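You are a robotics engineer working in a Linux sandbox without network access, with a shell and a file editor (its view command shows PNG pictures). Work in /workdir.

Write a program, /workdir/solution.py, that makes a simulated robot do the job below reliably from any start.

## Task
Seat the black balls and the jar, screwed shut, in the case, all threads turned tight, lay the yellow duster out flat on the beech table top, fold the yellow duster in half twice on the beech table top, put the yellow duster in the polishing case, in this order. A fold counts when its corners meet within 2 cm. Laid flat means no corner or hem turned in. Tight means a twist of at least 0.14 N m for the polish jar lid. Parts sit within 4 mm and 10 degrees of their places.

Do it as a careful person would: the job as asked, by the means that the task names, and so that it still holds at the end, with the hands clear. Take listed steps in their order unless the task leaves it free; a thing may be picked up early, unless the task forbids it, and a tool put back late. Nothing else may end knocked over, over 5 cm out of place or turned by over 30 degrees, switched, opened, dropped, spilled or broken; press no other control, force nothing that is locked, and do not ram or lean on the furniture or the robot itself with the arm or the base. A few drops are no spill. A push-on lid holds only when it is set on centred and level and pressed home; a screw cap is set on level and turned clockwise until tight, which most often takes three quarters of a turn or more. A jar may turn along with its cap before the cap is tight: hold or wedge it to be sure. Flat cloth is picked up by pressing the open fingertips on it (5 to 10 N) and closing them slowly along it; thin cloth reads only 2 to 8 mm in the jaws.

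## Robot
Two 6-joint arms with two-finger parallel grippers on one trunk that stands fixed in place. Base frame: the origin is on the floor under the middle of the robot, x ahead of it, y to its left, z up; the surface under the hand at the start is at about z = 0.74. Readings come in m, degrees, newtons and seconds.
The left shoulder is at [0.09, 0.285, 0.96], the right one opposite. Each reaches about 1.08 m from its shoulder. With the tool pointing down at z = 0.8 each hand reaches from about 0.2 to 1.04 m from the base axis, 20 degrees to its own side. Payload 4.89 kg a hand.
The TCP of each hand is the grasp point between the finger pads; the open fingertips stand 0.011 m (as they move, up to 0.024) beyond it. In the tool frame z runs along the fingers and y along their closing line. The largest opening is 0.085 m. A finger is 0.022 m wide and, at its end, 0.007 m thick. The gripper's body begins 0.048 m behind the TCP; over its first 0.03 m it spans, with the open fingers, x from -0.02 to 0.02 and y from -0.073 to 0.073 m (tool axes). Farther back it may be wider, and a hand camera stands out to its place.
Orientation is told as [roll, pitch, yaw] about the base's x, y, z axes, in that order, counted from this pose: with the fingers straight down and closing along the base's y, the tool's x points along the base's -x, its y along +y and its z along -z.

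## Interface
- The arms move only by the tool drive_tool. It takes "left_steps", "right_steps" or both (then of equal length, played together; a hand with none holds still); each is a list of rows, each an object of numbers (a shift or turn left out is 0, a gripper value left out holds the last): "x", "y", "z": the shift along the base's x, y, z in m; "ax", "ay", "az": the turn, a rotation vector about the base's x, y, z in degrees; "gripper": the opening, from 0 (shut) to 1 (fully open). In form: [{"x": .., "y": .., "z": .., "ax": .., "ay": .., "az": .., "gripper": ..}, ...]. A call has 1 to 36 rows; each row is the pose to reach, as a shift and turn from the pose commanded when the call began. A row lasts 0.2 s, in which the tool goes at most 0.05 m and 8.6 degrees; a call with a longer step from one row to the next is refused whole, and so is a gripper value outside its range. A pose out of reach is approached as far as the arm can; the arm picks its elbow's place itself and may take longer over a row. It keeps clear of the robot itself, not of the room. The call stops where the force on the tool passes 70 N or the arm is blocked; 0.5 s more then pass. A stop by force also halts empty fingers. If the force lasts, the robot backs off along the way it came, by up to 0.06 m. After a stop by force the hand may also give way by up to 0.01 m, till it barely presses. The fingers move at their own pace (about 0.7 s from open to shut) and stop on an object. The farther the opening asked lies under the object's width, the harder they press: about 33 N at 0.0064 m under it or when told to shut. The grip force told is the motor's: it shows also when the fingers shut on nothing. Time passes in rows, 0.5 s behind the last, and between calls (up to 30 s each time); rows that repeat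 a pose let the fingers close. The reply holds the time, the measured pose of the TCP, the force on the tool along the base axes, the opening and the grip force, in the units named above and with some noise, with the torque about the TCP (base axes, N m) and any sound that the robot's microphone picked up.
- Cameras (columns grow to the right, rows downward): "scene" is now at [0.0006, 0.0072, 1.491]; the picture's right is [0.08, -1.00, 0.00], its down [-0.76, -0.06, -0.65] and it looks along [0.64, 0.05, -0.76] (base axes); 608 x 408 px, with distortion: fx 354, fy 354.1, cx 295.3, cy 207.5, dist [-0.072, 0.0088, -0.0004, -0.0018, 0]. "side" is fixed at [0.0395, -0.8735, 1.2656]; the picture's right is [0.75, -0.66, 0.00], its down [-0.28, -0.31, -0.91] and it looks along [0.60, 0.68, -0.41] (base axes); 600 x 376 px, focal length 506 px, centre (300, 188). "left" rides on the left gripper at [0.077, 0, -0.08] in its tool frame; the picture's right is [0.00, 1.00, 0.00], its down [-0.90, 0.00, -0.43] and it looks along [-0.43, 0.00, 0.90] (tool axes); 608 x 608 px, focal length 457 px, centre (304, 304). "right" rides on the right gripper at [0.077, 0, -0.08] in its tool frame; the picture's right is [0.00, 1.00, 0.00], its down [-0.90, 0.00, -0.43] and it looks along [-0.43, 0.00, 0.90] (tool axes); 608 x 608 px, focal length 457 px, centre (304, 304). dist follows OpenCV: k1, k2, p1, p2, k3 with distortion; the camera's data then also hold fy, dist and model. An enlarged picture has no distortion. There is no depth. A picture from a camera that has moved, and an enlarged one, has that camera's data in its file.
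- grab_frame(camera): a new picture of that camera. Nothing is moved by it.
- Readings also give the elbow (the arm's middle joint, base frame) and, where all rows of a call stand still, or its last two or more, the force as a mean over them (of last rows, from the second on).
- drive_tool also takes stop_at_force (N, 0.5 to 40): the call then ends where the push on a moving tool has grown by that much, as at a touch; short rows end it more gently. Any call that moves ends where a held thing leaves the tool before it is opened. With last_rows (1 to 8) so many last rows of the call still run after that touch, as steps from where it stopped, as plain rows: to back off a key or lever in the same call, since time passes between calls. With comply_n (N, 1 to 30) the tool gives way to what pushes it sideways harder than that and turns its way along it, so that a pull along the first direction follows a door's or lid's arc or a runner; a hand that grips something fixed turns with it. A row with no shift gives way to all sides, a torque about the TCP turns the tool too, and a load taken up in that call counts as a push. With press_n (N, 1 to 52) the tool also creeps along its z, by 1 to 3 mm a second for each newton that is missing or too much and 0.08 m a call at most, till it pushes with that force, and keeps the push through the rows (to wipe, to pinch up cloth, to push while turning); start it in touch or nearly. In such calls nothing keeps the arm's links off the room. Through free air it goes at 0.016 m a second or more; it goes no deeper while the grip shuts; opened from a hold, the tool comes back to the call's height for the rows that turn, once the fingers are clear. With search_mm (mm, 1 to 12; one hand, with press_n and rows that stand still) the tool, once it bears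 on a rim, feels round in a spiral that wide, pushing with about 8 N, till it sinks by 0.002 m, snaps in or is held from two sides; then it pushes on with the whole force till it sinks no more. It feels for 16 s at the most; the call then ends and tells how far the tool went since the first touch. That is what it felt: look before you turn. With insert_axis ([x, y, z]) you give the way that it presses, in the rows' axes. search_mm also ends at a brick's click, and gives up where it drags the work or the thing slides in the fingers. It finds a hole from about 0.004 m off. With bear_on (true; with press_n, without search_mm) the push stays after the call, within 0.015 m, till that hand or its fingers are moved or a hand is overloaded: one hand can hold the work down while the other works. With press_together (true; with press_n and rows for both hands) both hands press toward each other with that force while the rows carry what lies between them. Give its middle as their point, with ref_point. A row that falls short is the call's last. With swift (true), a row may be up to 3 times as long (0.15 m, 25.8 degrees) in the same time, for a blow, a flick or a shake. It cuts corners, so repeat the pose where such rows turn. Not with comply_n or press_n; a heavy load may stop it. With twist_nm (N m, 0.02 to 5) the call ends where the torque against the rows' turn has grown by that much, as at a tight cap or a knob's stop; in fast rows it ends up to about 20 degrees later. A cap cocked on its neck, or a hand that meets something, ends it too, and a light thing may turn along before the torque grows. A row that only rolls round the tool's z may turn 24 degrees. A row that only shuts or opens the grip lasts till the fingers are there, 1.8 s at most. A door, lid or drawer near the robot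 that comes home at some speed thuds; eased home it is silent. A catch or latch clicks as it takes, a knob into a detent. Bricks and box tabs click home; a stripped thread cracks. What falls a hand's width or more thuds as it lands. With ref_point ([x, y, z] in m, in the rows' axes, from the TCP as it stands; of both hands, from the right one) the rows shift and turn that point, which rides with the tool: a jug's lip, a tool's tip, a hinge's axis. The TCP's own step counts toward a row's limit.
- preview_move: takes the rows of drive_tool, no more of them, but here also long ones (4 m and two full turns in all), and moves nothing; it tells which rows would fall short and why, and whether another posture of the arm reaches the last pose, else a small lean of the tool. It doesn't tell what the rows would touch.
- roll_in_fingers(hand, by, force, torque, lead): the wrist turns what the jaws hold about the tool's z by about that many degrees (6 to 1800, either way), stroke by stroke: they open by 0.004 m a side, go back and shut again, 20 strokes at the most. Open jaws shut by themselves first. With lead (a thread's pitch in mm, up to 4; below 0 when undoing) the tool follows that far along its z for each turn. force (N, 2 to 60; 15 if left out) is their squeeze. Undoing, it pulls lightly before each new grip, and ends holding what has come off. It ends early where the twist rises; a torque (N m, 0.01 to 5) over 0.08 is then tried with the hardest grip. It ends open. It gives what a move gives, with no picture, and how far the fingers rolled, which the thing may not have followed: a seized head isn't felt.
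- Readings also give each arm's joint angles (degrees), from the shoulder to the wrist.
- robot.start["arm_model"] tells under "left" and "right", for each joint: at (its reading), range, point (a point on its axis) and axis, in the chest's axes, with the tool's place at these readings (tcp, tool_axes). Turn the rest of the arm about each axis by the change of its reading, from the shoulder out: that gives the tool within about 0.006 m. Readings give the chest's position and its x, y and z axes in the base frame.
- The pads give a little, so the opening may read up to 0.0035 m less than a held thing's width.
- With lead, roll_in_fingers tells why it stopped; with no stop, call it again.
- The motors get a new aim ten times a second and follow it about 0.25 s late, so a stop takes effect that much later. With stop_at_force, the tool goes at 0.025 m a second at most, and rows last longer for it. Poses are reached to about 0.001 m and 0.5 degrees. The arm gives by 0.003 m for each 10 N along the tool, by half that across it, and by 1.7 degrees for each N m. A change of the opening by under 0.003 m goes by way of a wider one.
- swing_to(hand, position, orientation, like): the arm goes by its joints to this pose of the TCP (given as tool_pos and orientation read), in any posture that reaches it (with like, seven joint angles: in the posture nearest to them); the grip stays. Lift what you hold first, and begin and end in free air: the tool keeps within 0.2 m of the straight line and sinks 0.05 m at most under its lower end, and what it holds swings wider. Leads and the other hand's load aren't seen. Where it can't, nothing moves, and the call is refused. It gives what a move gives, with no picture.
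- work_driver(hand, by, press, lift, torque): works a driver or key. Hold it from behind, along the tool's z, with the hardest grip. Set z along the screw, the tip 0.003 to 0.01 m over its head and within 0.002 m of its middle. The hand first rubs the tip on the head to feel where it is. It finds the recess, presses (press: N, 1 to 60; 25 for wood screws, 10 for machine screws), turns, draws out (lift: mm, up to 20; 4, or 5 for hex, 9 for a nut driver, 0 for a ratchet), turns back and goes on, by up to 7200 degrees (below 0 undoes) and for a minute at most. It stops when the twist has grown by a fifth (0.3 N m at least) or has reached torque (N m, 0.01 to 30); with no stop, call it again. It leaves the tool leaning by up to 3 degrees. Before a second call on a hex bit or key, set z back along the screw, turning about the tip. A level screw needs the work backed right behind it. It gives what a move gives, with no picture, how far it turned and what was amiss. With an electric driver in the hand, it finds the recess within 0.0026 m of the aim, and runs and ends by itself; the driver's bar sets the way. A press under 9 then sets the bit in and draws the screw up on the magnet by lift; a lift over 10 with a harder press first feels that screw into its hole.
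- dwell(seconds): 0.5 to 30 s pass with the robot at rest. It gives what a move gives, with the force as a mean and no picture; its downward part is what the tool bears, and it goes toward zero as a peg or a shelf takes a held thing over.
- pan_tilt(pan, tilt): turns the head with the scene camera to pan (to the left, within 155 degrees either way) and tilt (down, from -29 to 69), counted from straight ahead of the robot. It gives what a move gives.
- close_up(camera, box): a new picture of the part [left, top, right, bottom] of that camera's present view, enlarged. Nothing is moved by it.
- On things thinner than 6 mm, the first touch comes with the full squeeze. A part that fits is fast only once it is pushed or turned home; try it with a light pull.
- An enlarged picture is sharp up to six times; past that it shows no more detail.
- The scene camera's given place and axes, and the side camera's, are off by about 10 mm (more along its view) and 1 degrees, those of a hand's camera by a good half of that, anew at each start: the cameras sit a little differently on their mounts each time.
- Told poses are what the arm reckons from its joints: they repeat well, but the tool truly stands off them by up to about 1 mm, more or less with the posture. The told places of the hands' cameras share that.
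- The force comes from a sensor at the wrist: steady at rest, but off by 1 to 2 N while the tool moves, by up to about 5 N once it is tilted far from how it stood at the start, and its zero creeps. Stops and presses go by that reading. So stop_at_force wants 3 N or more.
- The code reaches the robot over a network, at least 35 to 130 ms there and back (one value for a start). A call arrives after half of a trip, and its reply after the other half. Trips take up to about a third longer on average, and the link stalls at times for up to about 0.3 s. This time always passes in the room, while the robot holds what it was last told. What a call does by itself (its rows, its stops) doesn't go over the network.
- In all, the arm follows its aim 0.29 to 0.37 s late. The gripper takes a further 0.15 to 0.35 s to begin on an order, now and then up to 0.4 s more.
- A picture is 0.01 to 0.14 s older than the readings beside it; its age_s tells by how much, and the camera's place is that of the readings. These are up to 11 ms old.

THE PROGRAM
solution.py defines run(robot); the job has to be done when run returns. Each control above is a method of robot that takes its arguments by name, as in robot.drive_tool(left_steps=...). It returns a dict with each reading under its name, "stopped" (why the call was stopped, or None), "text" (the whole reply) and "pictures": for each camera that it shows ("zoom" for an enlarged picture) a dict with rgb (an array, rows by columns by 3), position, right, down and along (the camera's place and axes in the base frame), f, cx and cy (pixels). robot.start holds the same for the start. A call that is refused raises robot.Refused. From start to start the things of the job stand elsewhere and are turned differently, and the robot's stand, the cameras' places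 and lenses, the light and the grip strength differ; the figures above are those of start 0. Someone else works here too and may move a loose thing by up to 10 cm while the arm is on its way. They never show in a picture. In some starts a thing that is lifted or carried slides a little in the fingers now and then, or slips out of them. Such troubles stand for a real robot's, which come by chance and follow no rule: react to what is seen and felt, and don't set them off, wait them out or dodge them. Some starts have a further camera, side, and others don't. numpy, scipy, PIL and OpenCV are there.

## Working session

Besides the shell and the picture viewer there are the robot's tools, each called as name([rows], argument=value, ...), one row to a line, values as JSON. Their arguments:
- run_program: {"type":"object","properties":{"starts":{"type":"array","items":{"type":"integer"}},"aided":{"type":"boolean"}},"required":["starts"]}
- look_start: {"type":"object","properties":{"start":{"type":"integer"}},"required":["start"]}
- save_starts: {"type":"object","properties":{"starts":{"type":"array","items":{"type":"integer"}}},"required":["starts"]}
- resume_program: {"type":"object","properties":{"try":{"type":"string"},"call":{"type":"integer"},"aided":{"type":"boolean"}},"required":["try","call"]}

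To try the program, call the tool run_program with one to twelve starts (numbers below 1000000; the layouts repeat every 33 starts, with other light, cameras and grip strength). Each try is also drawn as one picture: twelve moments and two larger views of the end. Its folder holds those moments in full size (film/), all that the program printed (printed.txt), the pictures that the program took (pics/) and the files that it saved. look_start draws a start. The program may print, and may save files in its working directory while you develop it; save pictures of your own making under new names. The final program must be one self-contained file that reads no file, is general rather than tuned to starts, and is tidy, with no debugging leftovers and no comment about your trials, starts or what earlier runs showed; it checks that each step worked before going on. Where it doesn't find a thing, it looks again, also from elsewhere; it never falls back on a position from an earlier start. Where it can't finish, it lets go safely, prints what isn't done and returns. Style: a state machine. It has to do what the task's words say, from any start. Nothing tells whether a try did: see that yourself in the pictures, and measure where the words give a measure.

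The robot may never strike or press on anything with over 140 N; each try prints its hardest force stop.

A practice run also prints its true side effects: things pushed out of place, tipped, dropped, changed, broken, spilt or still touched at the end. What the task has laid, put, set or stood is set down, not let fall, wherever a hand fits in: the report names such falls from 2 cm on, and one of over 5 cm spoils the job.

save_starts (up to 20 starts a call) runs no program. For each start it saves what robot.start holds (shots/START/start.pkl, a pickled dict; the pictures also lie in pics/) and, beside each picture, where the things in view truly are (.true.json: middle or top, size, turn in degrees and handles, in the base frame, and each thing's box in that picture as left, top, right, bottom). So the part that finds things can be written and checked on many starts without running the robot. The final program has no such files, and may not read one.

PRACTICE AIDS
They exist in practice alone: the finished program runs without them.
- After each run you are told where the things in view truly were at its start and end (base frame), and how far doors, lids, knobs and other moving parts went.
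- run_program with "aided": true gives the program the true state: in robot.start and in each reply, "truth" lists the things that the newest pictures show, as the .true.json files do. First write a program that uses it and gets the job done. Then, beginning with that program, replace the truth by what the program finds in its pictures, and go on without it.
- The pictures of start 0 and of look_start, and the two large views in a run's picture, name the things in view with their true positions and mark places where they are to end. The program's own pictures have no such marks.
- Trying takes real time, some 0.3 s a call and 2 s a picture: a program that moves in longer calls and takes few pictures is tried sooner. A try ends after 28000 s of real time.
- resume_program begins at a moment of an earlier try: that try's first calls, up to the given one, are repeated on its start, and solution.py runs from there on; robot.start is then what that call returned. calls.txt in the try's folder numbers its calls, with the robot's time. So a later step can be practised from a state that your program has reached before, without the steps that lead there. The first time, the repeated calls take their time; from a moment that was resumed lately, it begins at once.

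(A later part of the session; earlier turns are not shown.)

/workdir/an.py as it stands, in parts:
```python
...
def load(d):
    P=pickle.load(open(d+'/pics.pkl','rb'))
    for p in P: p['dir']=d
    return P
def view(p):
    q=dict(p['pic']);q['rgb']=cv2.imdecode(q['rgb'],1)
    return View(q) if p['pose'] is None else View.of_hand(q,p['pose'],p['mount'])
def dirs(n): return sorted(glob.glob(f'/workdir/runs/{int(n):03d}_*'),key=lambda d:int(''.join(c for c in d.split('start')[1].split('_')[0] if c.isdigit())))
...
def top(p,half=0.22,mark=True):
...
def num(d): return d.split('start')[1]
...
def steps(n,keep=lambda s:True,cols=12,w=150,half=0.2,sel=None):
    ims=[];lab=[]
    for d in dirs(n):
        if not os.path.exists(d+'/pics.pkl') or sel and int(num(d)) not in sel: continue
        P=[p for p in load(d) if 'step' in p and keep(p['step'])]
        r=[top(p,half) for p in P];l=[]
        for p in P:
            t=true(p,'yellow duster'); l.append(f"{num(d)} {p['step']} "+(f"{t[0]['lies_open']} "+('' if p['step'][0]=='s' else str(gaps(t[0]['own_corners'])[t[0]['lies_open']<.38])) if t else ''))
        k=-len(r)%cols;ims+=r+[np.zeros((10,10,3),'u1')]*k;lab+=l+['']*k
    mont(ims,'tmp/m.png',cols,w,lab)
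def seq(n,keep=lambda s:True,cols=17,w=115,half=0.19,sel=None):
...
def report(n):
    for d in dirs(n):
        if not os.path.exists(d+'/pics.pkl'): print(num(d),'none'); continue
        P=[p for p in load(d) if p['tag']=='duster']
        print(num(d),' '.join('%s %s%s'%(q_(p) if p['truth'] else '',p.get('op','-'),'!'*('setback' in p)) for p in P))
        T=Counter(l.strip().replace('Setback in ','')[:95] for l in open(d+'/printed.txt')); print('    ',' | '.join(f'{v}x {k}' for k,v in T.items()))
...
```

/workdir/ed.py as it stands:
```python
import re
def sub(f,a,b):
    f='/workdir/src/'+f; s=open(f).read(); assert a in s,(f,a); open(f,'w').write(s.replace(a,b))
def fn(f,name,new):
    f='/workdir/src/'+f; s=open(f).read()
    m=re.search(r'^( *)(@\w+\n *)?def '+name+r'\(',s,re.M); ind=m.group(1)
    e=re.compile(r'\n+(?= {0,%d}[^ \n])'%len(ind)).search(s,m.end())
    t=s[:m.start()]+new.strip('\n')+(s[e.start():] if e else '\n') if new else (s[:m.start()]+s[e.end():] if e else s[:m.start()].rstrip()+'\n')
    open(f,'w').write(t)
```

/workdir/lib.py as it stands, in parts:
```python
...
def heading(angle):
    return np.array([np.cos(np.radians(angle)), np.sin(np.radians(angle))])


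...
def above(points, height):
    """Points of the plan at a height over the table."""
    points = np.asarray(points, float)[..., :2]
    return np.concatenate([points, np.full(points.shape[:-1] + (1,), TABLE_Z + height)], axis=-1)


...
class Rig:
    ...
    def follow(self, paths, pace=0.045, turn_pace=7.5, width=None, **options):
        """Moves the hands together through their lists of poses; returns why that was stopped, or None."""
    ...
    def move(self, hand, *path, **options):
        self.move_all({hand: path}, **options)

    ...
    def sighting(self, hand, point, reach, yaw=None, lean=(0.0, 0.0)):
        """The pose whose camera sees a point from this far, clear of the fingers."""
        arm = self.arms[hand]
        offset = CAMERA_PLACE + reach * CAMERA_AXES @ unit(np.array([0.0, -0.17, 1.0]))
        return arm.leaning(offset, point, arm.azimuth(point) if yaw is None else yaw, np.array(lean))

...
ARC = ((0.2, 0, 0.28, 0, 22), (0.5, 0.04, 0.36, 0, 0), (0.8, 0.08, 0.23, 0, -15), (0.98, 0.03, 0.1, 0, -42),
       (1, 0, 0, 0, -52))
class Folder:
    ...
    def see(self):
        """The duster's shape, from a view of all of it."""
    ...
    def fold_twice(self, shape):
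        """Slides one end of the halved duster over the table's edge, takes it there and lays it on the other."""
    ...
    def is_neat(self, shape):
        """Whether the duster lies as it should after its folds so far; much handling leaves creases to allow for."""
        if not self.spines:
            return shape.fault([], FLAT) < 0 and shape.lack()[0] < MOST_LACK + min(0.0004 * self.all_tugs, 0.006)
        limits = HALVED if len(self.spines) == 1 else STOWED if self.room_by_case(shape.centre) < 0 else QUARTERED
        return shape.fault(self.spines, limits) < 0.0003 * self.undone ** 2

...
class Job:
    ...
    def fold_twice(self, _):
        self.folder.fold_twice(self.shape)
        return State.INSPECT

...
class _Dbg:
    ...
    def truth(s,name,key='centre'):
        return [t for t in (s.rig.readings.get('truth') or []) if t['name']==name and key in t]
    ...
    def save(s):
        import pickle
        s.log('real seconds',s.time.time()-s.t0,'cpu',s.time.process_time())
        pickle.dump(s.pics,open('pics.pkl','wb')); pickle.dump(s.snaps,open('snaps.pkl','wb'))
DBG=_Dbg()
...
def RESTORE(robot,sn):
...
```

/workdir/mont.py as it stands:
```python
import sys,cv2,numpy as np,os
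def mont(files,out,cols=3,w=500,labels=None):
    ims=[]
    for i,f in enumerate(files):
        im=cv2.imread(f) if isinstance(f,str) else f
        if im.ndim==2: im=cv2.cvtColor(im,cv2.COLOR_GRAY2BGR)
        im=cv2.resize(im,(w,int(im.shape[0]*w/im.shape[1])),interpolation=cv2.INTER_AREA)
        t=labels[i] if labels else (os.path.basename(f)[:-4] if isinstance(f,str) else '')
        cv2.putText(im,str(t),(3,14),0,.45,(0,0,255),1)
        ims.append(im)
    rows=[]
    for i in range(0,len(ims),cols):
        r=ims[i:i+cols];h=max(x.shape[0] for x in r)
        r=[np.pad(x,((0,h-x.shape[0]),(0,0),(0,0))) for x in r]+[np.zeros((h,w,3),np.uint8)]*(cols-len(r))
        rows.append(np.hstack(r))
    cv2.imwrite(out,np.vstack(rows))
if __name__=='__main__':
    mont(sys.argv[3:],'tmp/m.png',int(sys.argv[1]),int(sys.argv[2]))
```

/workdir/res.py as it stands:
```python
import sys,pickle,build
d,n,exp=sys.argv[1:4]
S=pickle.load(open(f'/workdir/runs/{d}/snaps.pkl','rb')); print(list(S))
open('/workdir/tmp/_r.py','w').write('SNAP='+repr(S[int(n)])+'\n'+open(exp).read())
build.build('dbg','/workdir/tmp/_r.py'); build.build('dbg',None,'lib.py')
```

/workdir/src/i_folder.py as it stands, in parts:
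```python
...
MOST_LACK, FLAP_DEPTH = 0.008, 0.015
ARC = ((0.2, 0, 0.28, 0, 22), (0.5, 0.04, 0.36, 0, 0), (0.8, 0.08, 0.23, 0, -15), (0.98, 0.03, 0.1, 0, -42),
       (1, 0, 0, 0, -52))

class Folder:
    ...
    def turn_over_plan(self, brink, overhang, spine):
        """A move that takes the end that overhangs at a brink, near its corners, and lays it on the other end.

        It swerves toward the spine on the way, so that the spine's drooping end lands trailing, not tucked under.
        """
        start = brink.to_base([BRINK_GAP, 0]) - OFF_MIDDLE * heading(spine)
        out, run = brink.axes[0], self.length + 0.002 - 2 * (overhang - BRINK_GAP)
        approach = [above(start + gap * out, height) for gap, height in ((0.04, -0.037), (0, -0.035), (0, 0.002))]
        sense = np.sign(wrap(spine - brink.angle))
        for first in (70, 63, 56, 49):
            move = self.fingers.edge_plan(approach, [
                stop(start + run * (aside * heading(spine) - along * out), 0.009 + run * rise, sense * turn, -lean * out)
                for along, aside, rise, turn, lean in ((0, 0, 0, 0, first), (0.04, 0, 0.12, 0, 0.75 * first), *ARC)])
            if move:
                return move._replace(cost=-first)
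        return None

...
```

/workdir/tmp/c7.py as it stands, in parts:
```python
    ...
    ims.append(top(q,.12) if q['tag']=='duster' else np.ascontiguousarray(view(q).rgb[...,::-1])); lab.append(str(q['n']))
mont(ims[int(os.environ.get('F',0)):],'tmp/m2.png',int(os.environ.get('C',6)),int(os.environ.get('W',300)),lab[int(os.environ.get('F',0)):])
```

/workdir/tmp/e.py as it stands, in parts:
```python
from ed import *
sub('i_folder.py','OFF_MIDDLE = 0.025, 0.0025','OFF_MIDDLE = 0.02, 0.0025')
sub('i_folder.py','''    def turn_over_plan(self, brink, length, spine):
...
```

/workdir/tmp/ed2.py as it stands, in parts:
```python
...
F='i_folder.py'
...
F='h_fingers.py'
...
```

```bash
cd /workdir; cat > tmp/x.py <<'E'
from an import *
report(70)
ims=[];lab=[]
for v in range(6):
  for d in dirs(70):
    for p in load(d):
      if p['tag']=='zoom' and p['lab'].endswith(f'V{v} None'):
        im=view(p).rgb[...,::-1]; h,w=im.shape[:2]
        ims.append(im[int(.05*h):int(.95*h),int(.12*w):int(.75*w)].copy()); lab.append(num(d)+' '+p['lab'][:-5])
mont(ims[:63],'tmp/m.png',11,180,lab[:63]); mont(ims[63:],'tmp/m2.png',11,180,lab[63:])
E
python3 - < tmp/x.py
```

```text
330 57 slide 53 pair 170 slide 168 pair! 164 pair 255 smooth 273 tug 290 fold1 8 single! 2 single! 5 single 181 pair! 94 slide 112 pair 71 -
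     4x laying the duster flat: the fingers have no hold of the duster | 1x CUT
331 107 pair 175 slide 176 pair 181 slide 180 pair 274 smooth 277 tug 279 tug 278 tug 278 slide 204 pair! 208 pair! 216 pair 222 slide 184 pair! 178 -
     3x laying the duster flat: the fingers have no hold of the duster | 1x CUT
333 105 slide 107 pair 58 slide 55 pair 129 slide 138 slide 137 pair 281 tug 290 fold1 8 slide 13 fold2 9 -
     1x eye [  0.73804923   0.13853059   1.16717438 109.06897972   8.54310172 | 1x 25.55834383] | 1x CUT
336 78 pair 98 slide 93 pair 276 smooth 280 tug 282 slide 188 pair 267 smooth 273 slide 253 pair 281 smooth 287 fold1 9 slide 10 fold2 6 -
     1x eye [  0.6542419    0.14008151   1.20004816 109.49258311   0.77111584 | 1x 19.06077416] | 1x CUT
338 106 pair 100 slide 86 pair 178 pair 282 smooth 287 fold1 18 slide 17 fold2 12 -
     1x eye [  0.74483118   0.1401834    1.16822629 109.96987762   8.35852497 | 1x 25.46037844] | 1x CUT
343 99 pair 165 slide 143 pair 245 tug 254 smooth 253 tug 256 tug 255 slide 225 pair! 223 pair 244 slide 145 pair 115 slide 111 pair 286 -
     1x laying the duster flat: the fingers have no hold of the duster | 1x CUT
346 99 pair 134 slide 174 pair 92 pair 252 smooth 264 pair 278 smooth 202 pair 286 tug 293 fold1 4 slide 4 fold2 12 -
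     1x seating the jar: the jar is no longer where it was seen | 1x eye [6.92871982e-01 8.32463384e-02 1.19678912e+00 1.10225656e+02 | 1x 2.48507850e+00 1.99442602e+01] | 1x CUT
347 104 slide 101 pair 136 pair 287 fold1 11 slide 16 fold2 15 -
     1x eye [  0.61204266   0.18771561   1.19857157 110.20932634   0.18503712 | 1x 19.36595909] | 1x CUT
350 105 slide 107 pair 76 slide 74 pair 236 pair 290 fold1 12 slide 19 fold2 12 -
     1x eye [  0.71653688   0.21178778   1.14589594 110.06174651  10.16916556 | 1x 29.27040854] | 1x CUT
353 97 pair 74 slide 85 pair 158 pair 276 smooth 278 tug 291 fold1 13 slide 14 fold2 11 -
     1x eye [  0.65299428   0.2646501    1.15025438 110.16430025   7.53053346 | 1x 28.86820813] | 1x CUT
355 93 slide 114 pair 206 slide 201 pair 154 slide 145 pair 236 smooth 153 pair 260 smooth 263 tug 261 tug 261 tug 261 slide 243 pair 272 -
     1x CUT
361 109 slide 103 pair 91 slide 93 pair 186 slide 188 pair 207 slide 174 pair 207 slide 202 pair 274 smooth 277 slide 195 -
     1x CUT
```

View /workdir/tmp/m.png

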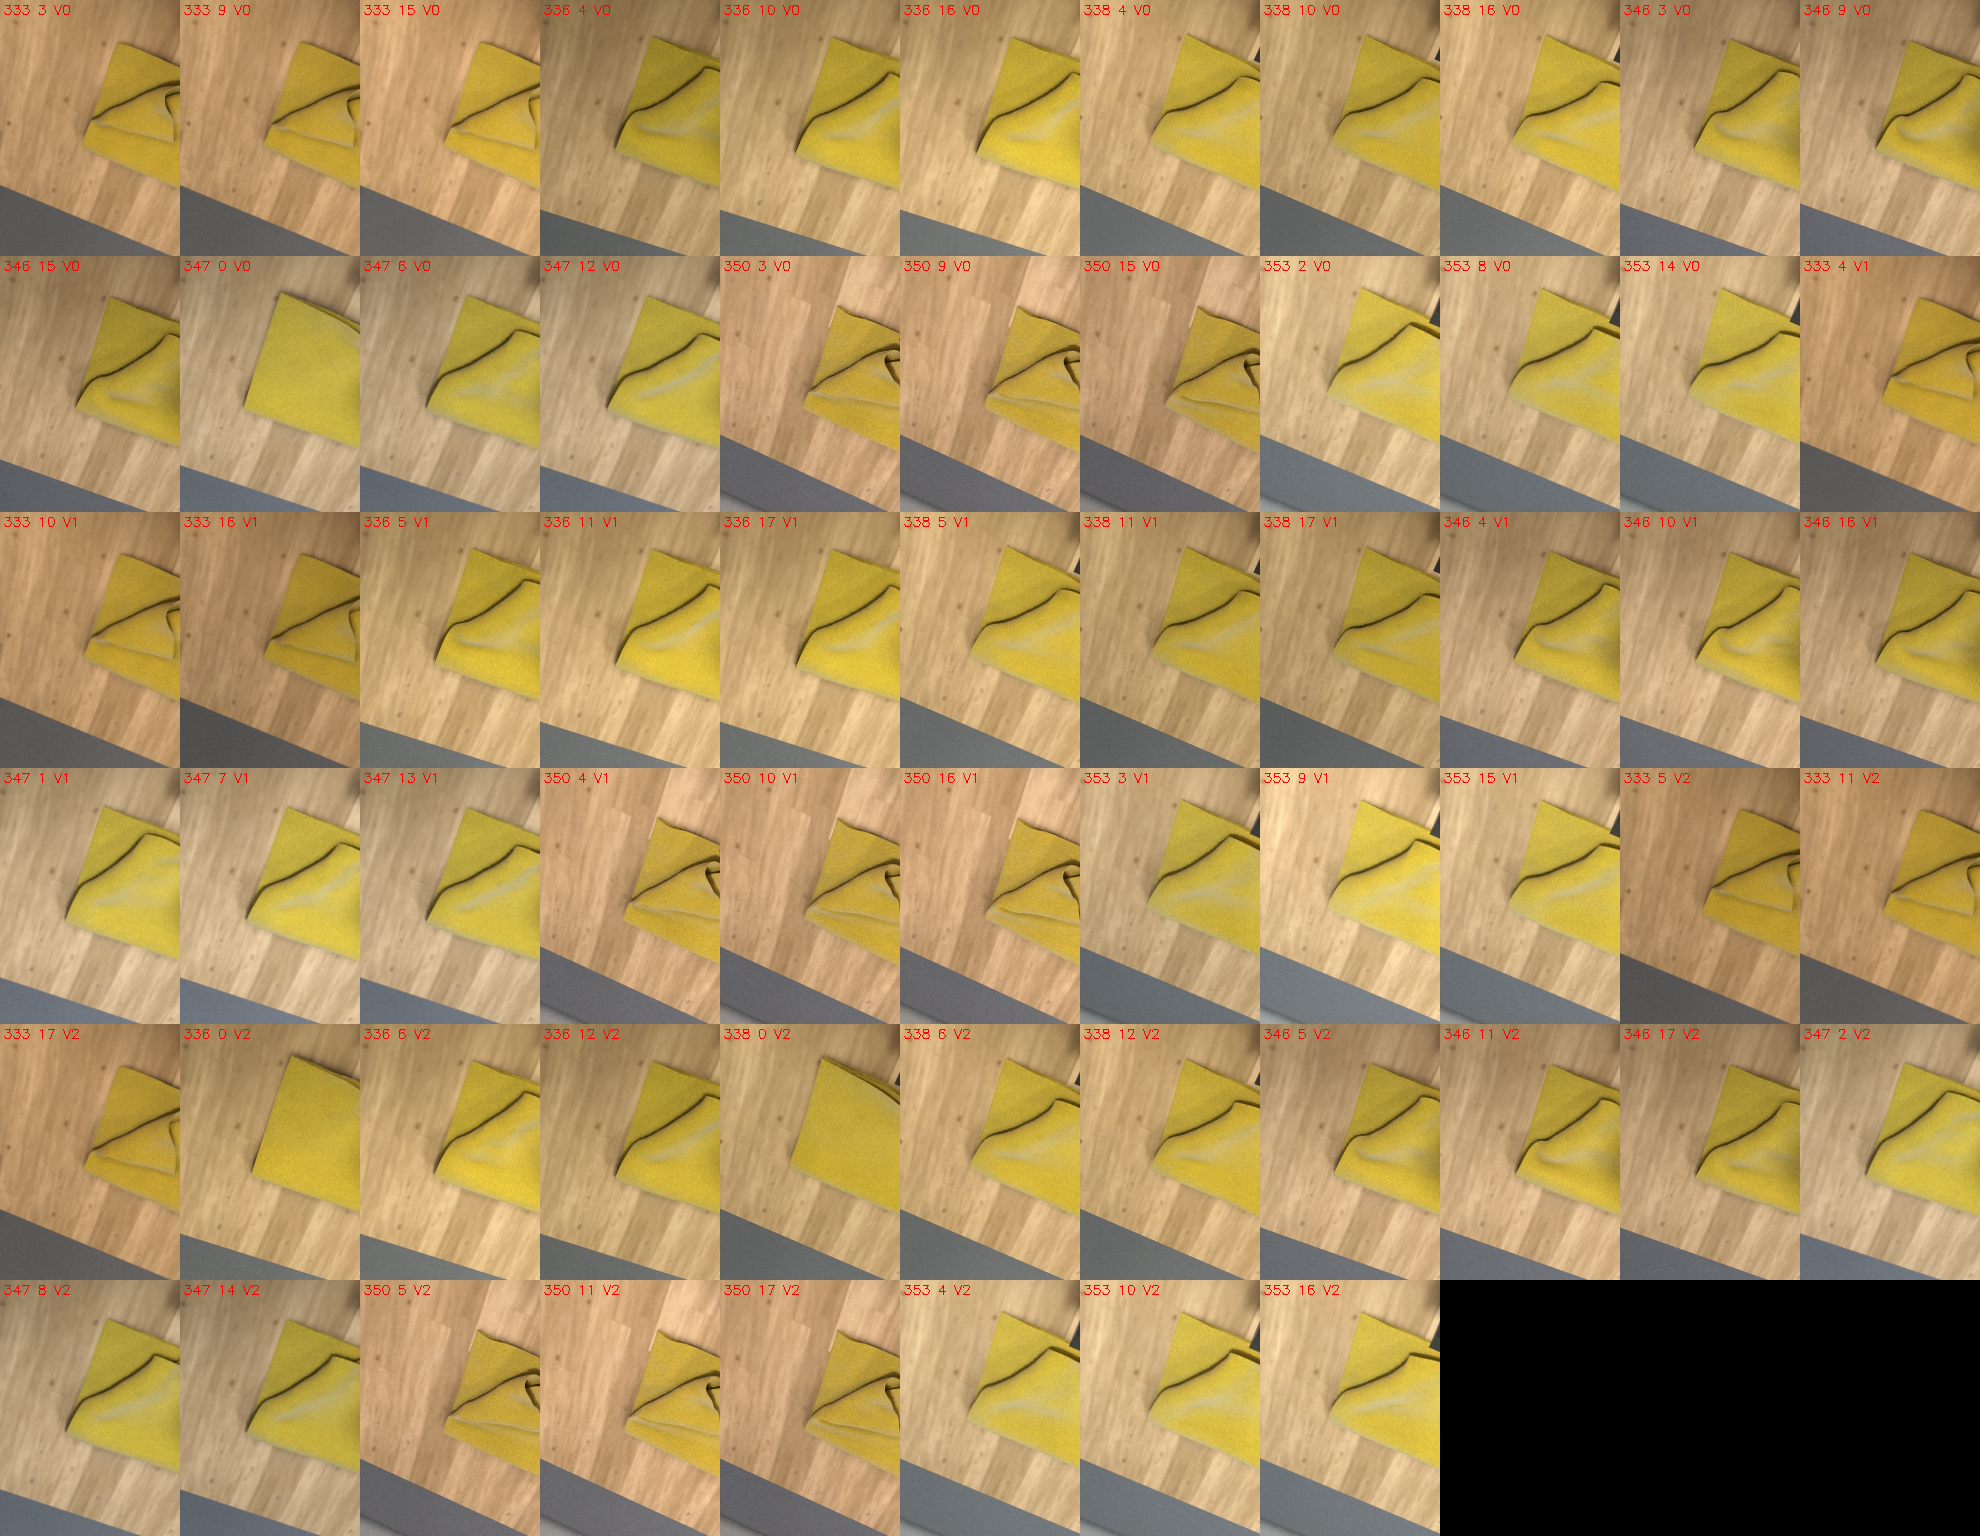

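View /workdir/tmp/m2.png

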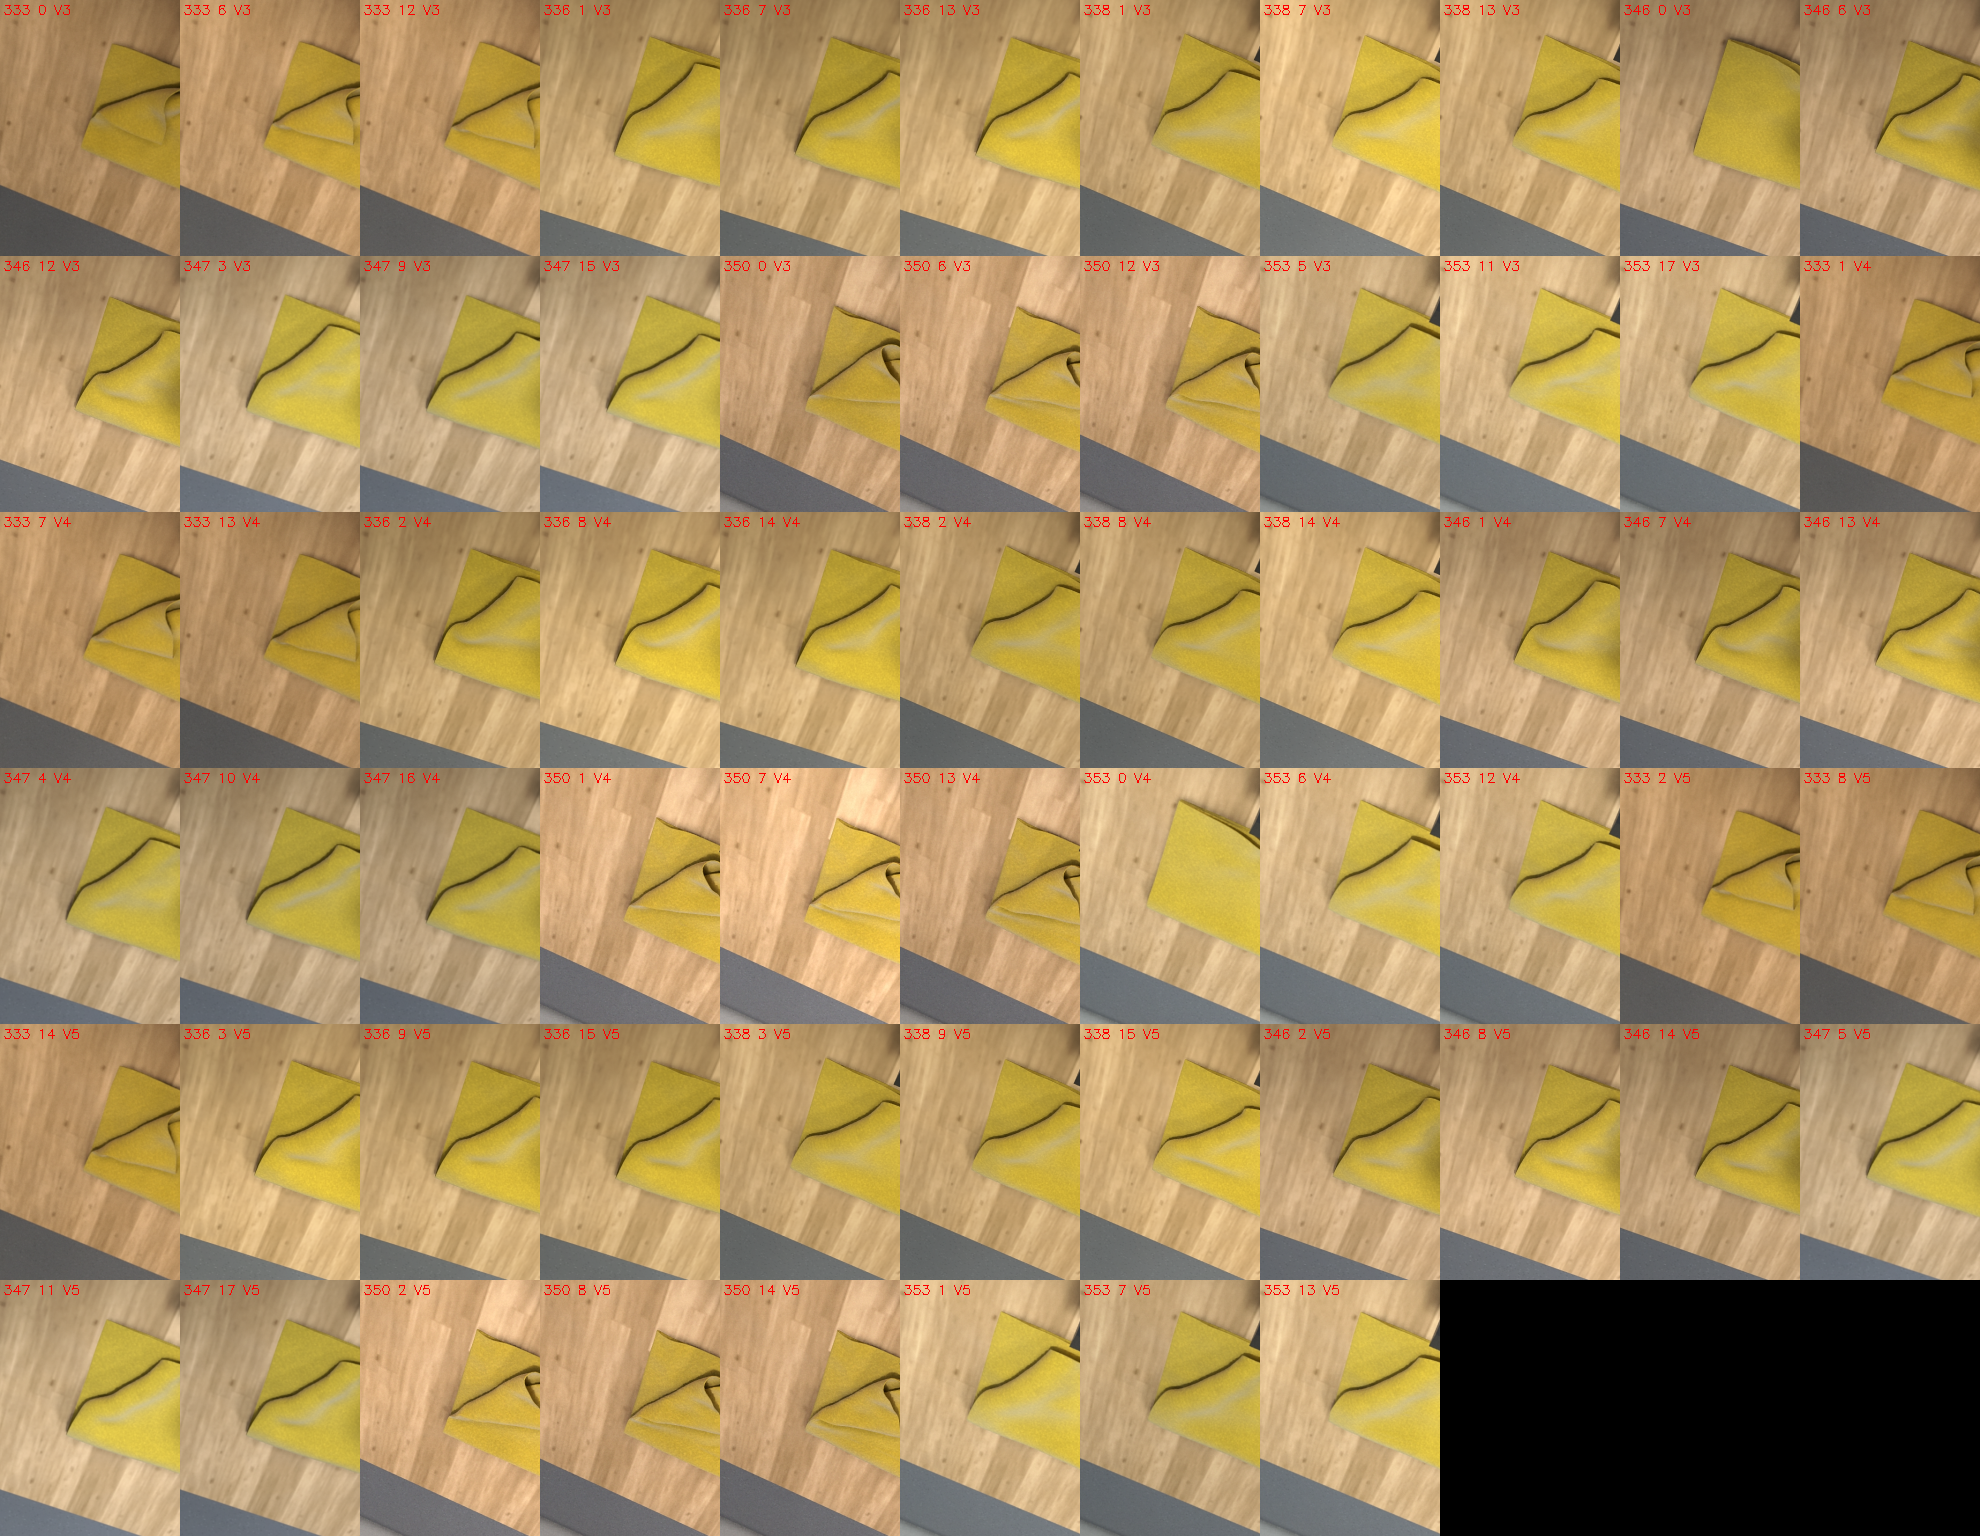

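```bash
cd /workdir && cat > exp/e34.py <<'E'
END=((.98,.03,.1,0,-42),(1,0,0,0,-52))
def run(robot):
    global ARC
    rig,b,f=RESTORE(robot,SNAP); F=f.fingers; f.length=.296; ARC=A
    def carry(move,**k):
        hand,o='left','right'; br=f.brink; spot=br.origin-.13*br.axes[0]+(.02,0)
        rig.follow({o:[rig.sighting(o,above(spot,0),.64,br.angle+35,20*heading(br.angle+35))]})
        R=move.routes[hand]
        for a in range(3,len(R)) if STEPS else [None]:
            rig.move(hand,*(R[a:a+1] if STEPS else R[3:]),pace=.02); DBG.zoom(spot,o,.14,str(a))
    F.carry=carry
    try:
        s=f.see(); p=DBG.seen; f.fold_twice(s); s=f.see(); ok=f.is_neat(s)
        K=np.array(DBG.truth('yellow duster')[0]['own_corners'])
        print(p.get('op'),ok,'gap',round(1000*cdist(K,K).max()),'step',DBG.seen.get('step'))
    finally: DBG.save()
STEPS=1
A=ARC
E
grep -n "op fold2" runs/070_start350/log.txt runs/070_start333/log.txt runs/069_start301/log.txt runs/069_start299/log.txt| cut -c1-80; sed -n '/^ *26[0-9]/p' runs/070_start350/calls.txt | cut -c1-80
```

```text
runs/070_start350/log.txt:366:#271 t582.7 NOTE op fold2 picks [[0.7289, 0.454], 
runs/070_start333/log.txt:412:#303 t634.2 NOTE op fold2 picks [[0.7381, 0.3528],
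runs/069_start301/log.txt:423:#311 t658.1 NOTE op fold2 picks [[0.689, 0.4045], 
runs/069_start301/log.txt:694:#491 t1085.7 NOTE op fold2 picks [[0.6888, 0.4013]
runs/069_start301/log.txt:968:#675 t1523.9 NOTE op fold2 picks [[0.6875, 0.4013]
runs/069_start299/log.txt:455:#330 t710.2 NOTE op fold2 picks [[0.6901, 0.4536],
runs/069_start299/log.txt:751:#526 t1178.9 NOTE op fold2 picks [[0.6899, 0.4515]
260 570.2 s drive_tool
261 572.0 s drive_tool
262 573.7 s drive_tool
263 576.5 s drive_tool
264 577.5 s dwell
265 577.6 s grab_frame
266 579.1 s drive_tool
267 580.1 s dwell
268 580.2 s grab_frame
269 581.7 s drive_tool
```

```bash
cd /workdir && python3 res.py 069_start301 311 exp/e34.py >/dev/null
```

```text
(no output)
```

resume_program(try="069_start301", call=311, aided=true)

```text
start 301: the program ran to its end; ended at 718 s after 54 calls; force stops 0; side effects: none; picture: runs/071_start301/film.png
truly, at the start (base frame, m): polish jar middle [0.599, -0.414, 0.763], turned -132.0 degrees; black ball middle [0.524, -0.088, 0.746], turned 78.0 degrees; black ball middle [0.668, -0.42, 0.746], turned 67.0 degrees; polish jar lid middle [0.566, -0.218, 0.746], turned -69.0 degrees; yellow duster middle [0.774, 0.408, 0.76], its own corners [[0.772, 0.415, 0.741], [0.726, 0.313, 0.741], [0.751, 0.429, 0.785], [0.846, 0.536, 0.741]], 23% lying open; beech table top top [0.793, 0.08, 0.74], turned 90.0 degrees; polishing case top [0.729, -0.235, 0.745], turned -90.0 degrees; polishing case middle [0.763, -0.235, 0.75], turned -90.0 degrees; ball rest middle [0.567, -0.318, 0.744], turned 0.0 degrees
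truly, at the end (base frame, m): polish jar middle [0.856, -0.235, 0.767], turned -91.0 degrees; black ball middle [0.856, -0.304, 0.762], turned 66.0 degrees; black ball middle [0.856, -0.164, 0.762], turned 82.0 degrees; polish jar lid middle [0.856, -0.235, 0.788], turned -148.0 degrees; yellow duster middle [0.683, 0.476, 0.745], its own corners [[0.621, 0.405, 0.742], [0.619, 0.405, 0.741], [0.619, 0.398, 0.744], [0.622, 0.4, 0.743]], 25% lying open; beech table top top [0.793, 0.08, 0.74], turned 90.0 degrees; polishing case top [0.73, -0.235, 0.745], turned -90.0 degrees; ball rest middle [0.567, -0.318, 0.744], turned 0.0 degrees; light switch rocker middle [1.083, 0.55, 1.143], turned to 7.0 degrees (shut -7.0, open 7.0)
truly, parts that move: light switch rocker turns from -7 (shut) to 7 (open) degrees: 7 at the start, 7 to 7 on the way, 7 at the end
fold2 False gap 8 step 0.07261537576694417
```

```bash
cd /workdir && cat > tmp/j3.py <<'E'
from an import *
ims=[];lab=[]
for n in os.environ['N'].split():
  for p in load(dirs(n)[0]):
      if p['tag']=='zoom': ims.append(view(p).rgb[::-1,::-1,::-1].copy()); lab.append(n+' '+p['lab'])
      if p['tag']=='duster': ims.append(cv2.resize(top(p,.18)[54:-54],(600,420))); lab.append(n)
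mont(ims,'tmp/m.png',5,380,lab)
E
N=71 python3 - < tmp/j3.py
```

```text
(no output)
```

View /workdir/tmp/m.png

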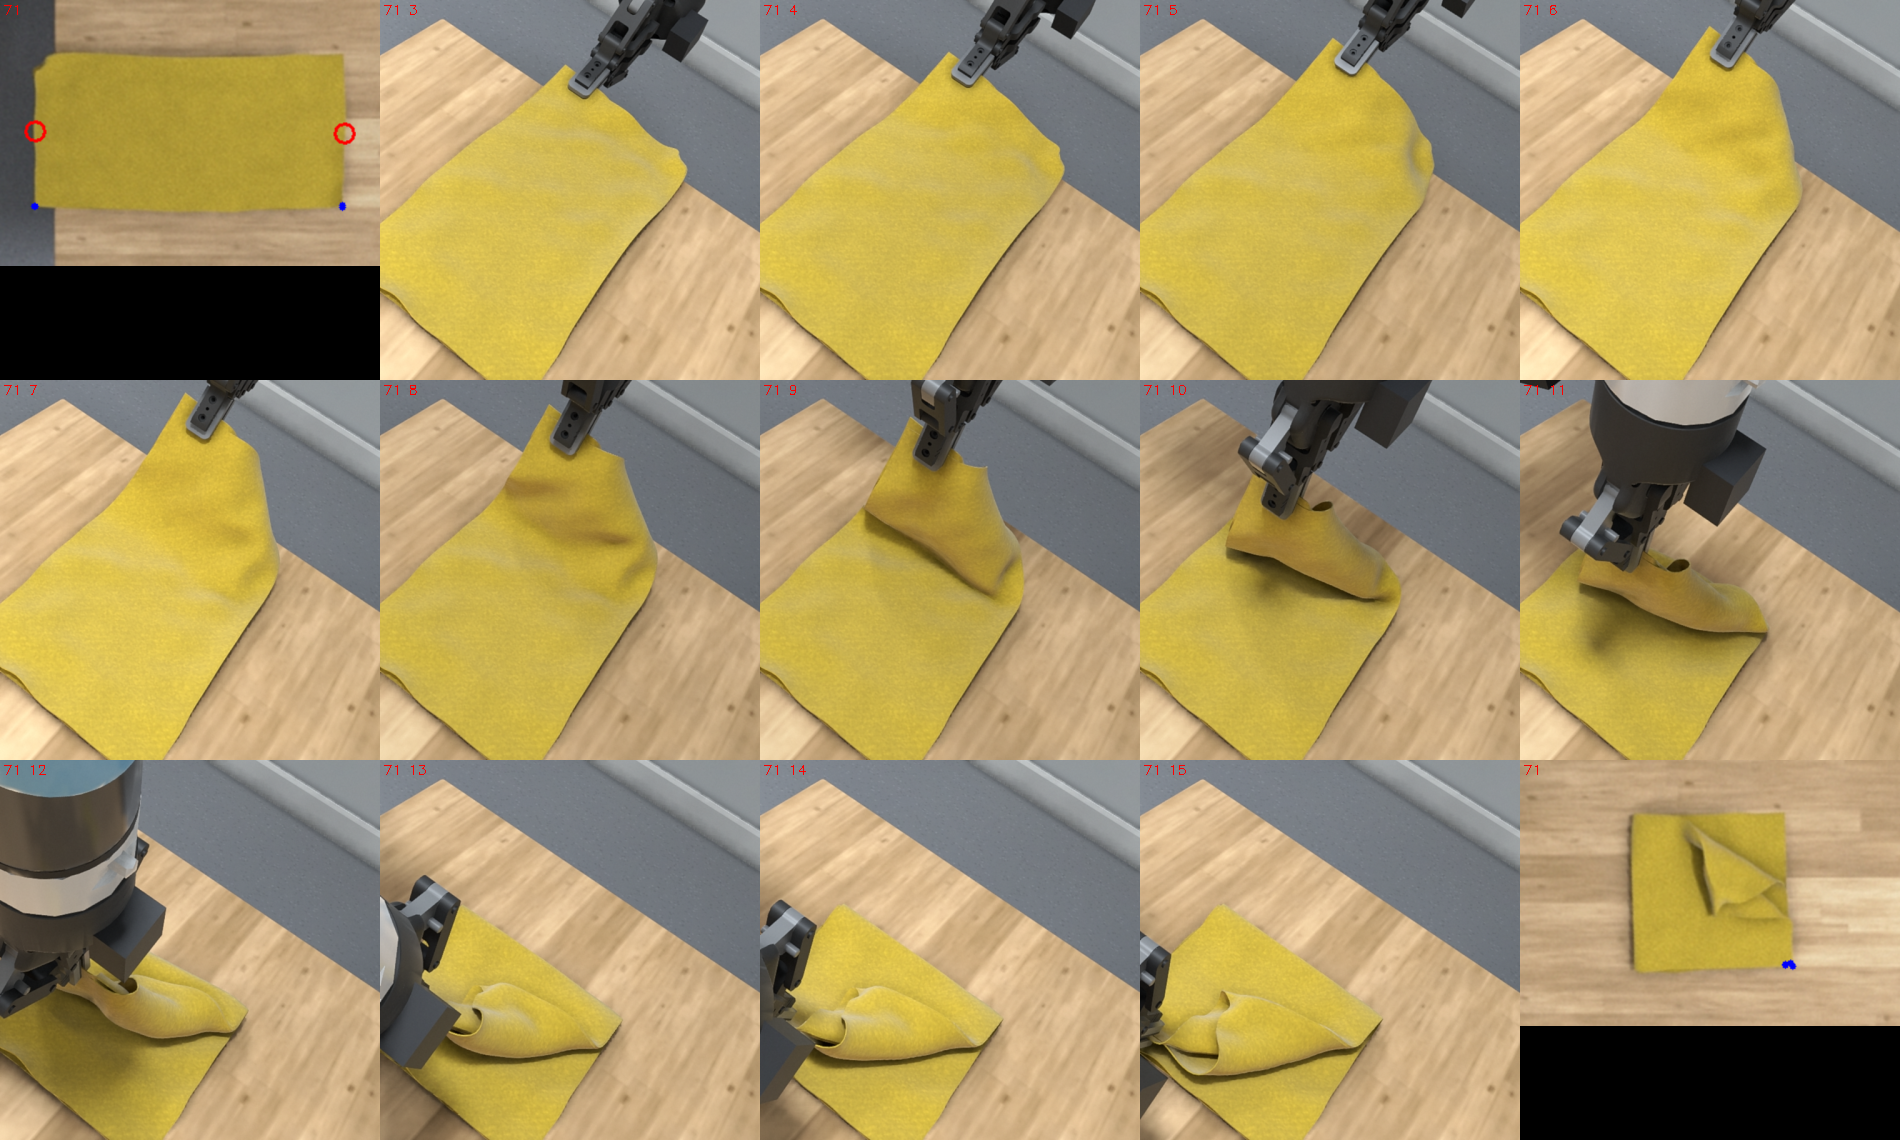

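```bash
cd /workdir && sed -i 's/^A=.*/A=((.2,.04,.16,8,22),(.5,.04,.22,8,-10),(.8,.08,.22,0,-17))+END/' exp/e34.py && python3 res.py 069_start301 311 exp/e34.py >/dev/null
```

```text
(no output)
```

resume_program(try="069_start301", call=311, aided=true)

```text
start 301: the program ran to its end; ended at 716 s after 54 calls; force stops 0; side effects: none; picture: runs/072_start301/film.png
truly, at the start (base frame, m): polish jar middle [0.599, -0.414, 0.763], turned -132.0 degrees; black ball middle [0.524, -0.088, 0.746], turned 78.0 degrees; black ball middle [0.668, -0.42, 0.746], turned 67.0 degrees; polish jar lid middle [0.566, -0.218, 0.746], turned -69.0 degrees; yellow duster middle [0.774, 0.408, 0.76], its own corners [[0.772, 0.415, 0.741], [0.726, 0.313, 0.741], [0.751, 0.429, 0.785], [0.846, 0.536, 0.741]], 23% lying open; beech table top top [0.793, 0.08, 0.74], turned 90.0 degrees; polishing case top [0.729, -0.235, 0.745], turned -90.0 degrees; polishing case middle [0.763, -0.235, 0.75], turned -90.0 degrees; ball rest middle [0.567, -0.318, 0.744], turned 0.0 degrees
truly, at the end (base frame, m): polish jar middle [0.856, -0.235, 0.767], turned -91.0 degrees; black ball middle [0.856, -0.304, 0.762], turned 66.0 degrees; polish jar lid middle [0.856, -0.235, 0.788], turned -148.0 degrees; yellow duster middle [0.687, 0.473, 0.743], its own corners [[0.621, 0.405, 0.742], [0.619, 0.404, 0.741], [0.618, 0.398, 0.743], [0.619, 0.401, 0.742]], 26% lying open; beech table top top [0.793, 0.08, 0.74], turned 90.0 degrees; polishing case top [0.73, -0.235, 0.745], turned -90.0 degrees; ball rest middle [0.567, -0.318, 0.744], turned 0.0 degrees; light switch rocker middle [1.083, 0.55, 1.143], turned to 7.0 degrees (shut -7.0, open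 7.0)
truly, parts that move: light switch rocker turns from -7 (shut) to 7 (open) degrees: 7 at the start, 7 to 7 on the way, 7 at the end
fold2 True gap 8 step 0.00839001339348889
```

```bash
cd /workdir && N=72 python3 - < tmp/j3.py
```

```text
(no output)
```

View /workdir/tmp/m.png

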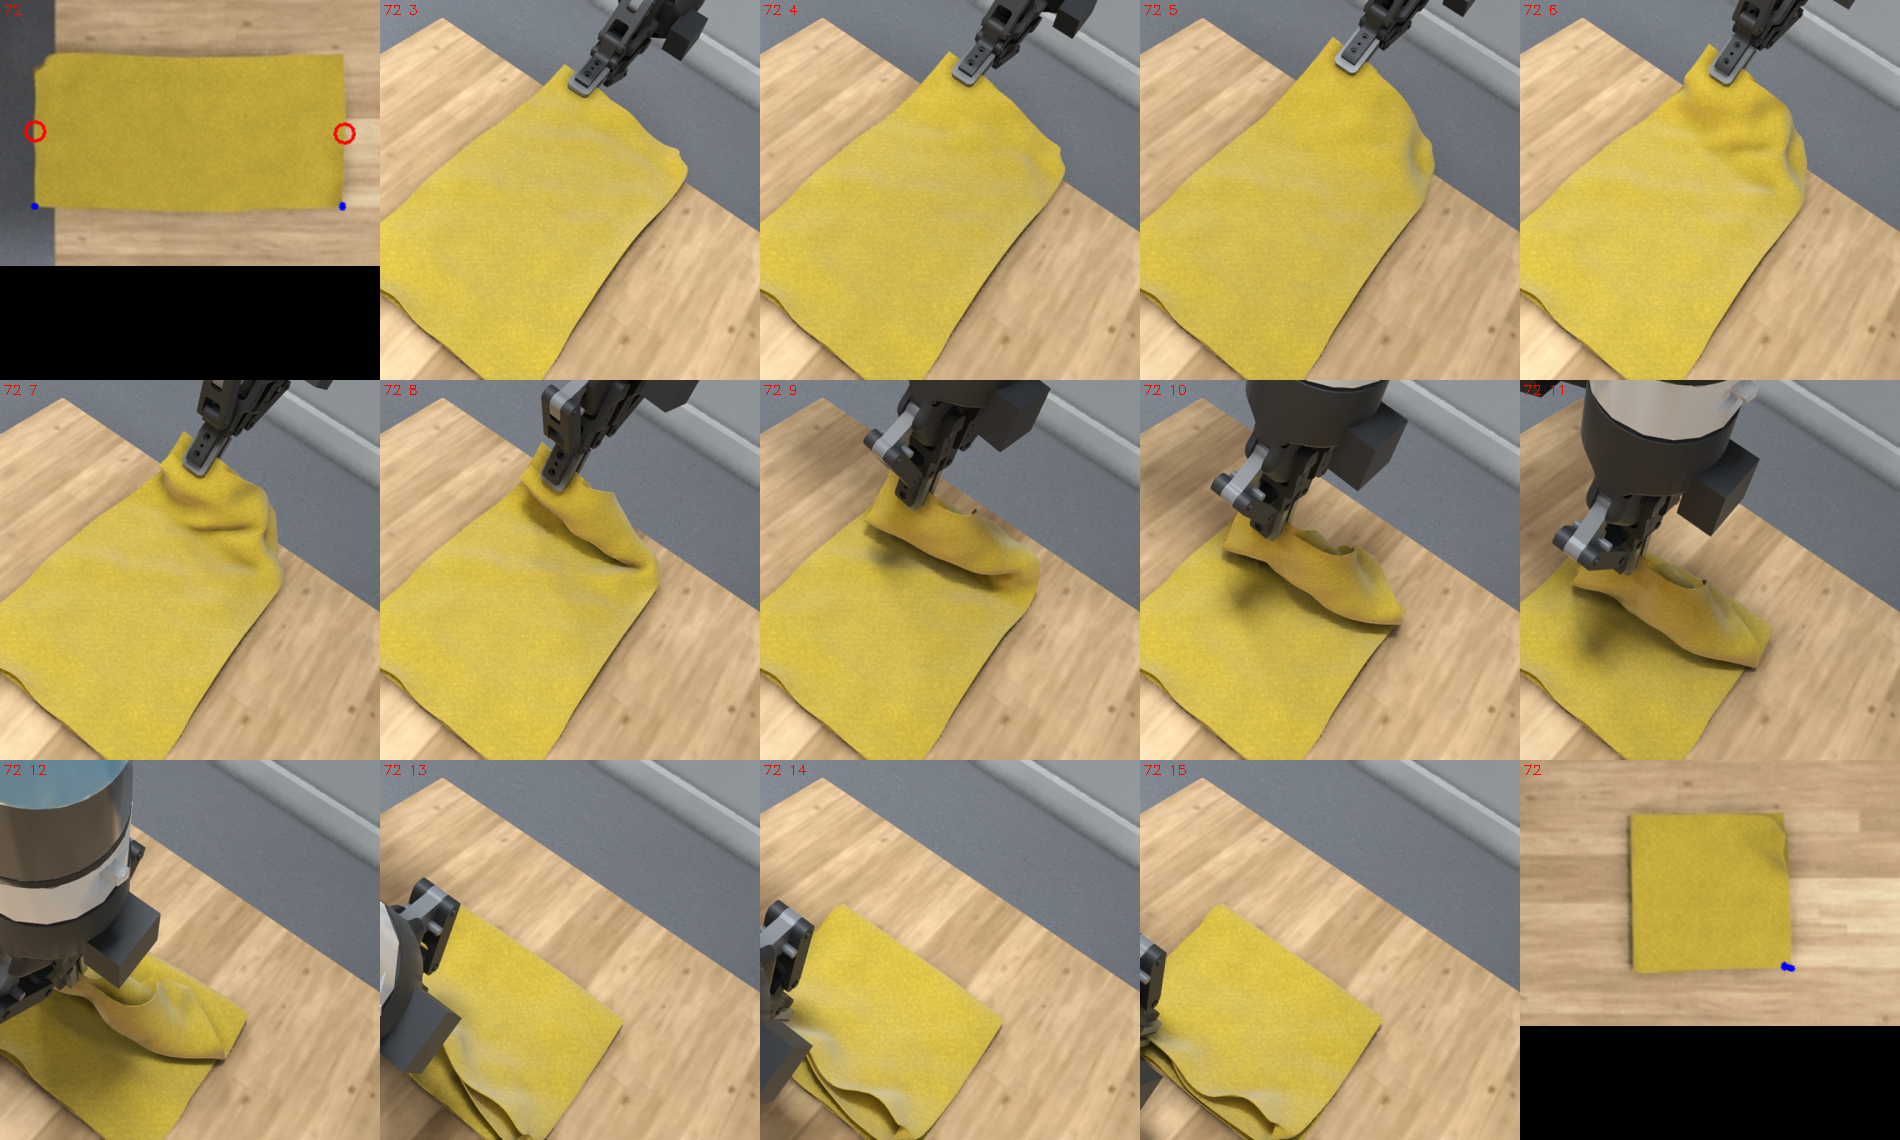

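```bash
cd /workdir && cat > tmp/x.py <<'E'
from ed import sub
sub('i_folder.py','((0, 0, 0, 0, first), (0.04, 0, 0.12, 0, 0.75 * first), *ARC)','((0, 0, 0, 0, first), *ARC)')
sub('i_folder.py','''ARC = ((0.2, 0, 0.28, 0, 22), (0.5, 0.04, 0.36, 0, 0), (0.8, 0.08, 0.23, 0, -15), (0.98, 0.03, 0.1, 0, -42),
       (1, 0, 0, 0, -52))''','''ARC = ((0.04, 0, 0.12, 0, 50), (0.2, 0.04, 0.16, 8, 22), (0.5, 0.04, 0.22, 8, -10), (0.8, 0.08, 0.22, 0, -17),
       (0.98, 0.03, 0.1, 0, -42), (1, 0, 0, 0, -52))''')
E
python3 - < tmp/x.py; sed -i 's/^A=.*/A=((.06,.01,.08,3,42),(.2,.04,.13,8,5),(.5,.05,.17,10,-25),(.8,.06,.16,8,-32),(.98,.03,.08,3,-45),END[1])/' exp/e34.py && python3 res.py 069_start301 311 exp/e34.py >/dev/null
```

```text
(no output)
```

resume_program(try="069_start301", call=311, aided=true)

```text
start 301: the program ran to its end; ended at 716 s after 54 calls; force stops 0; side effects: none; picture: runs/073_start301/film.png
truly, at the start (base frame, m): polish jar middle [0.599, -0.414, 0.763], turned -132.0 degrees; black ball middle [0.524, -0.088, 0.746], turned 78.0 degrees; black ball middle [0.668, -0.42, 0.746], turned 67.0 degrees; polish jar lid middle [0.566, -0.218, 0.746], turned -69.0 degrees; yellow duster middle [0.774, 0.408, 0.76], its own corners [[0.772, 0.415, 0.741], [0.726, 0.313, 0.741], [0.751, 0.429, 0.785], [0.846, 0.536, 0.741]], 23% lying open; beech table top top [0.793, 0.08, 0.74], turned 90.0 degrees; polishing case top [0.729, -0.235, 0.745], turned -90.0 degrees; polishing case middle [0.763, -0.235, 0.75], turned -90.0 degrees; ball rest middle [0.567, -0.318, 0.744], turned 0.0 degrees
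truly, at the end (base frame, m): polish jar middle [0.856, -0.235, 0.767], turned -91.0 degrees; black ball middle [0.856, -0.304, 0.762], turned 66.0 degrees; polish jar lid middle [0.856, -0.235, 0.788], turned -148.0 degrees; yellow duster middle [0.686, 0.472, 0.743], its own corners [[0.619, 0.404, 0.742], [0.618, 0.403, 0.741], [0.618, 0.398, 0.744], [0.619, 0.401, 0.743]], 26% lying open; beech table top top [0.793, 0.08, 0.74], turned 90.0 degrees; polishing case top [0.73, -0.235, 0.745], turned -90.0 degrees; ball rest middle [0.567, -0.318, 0.744], turned 0.0 degrees; light switch rocker middle [1.083, 0.55, 1.143], turned to 7.0 degrees (shut -7.0, open 7.0)
truly, parts that move: light switch rocker turns from -7 (shut) to 7 (open) degrees: 7 at the start, 7 to 7 on the way, 7 at the end
fold2 True gap 6 step 0.006768103763419851
```

```bash
cd /workdir && N=73 python3 - < tmp/j3.py
```

```text
(no output)
```

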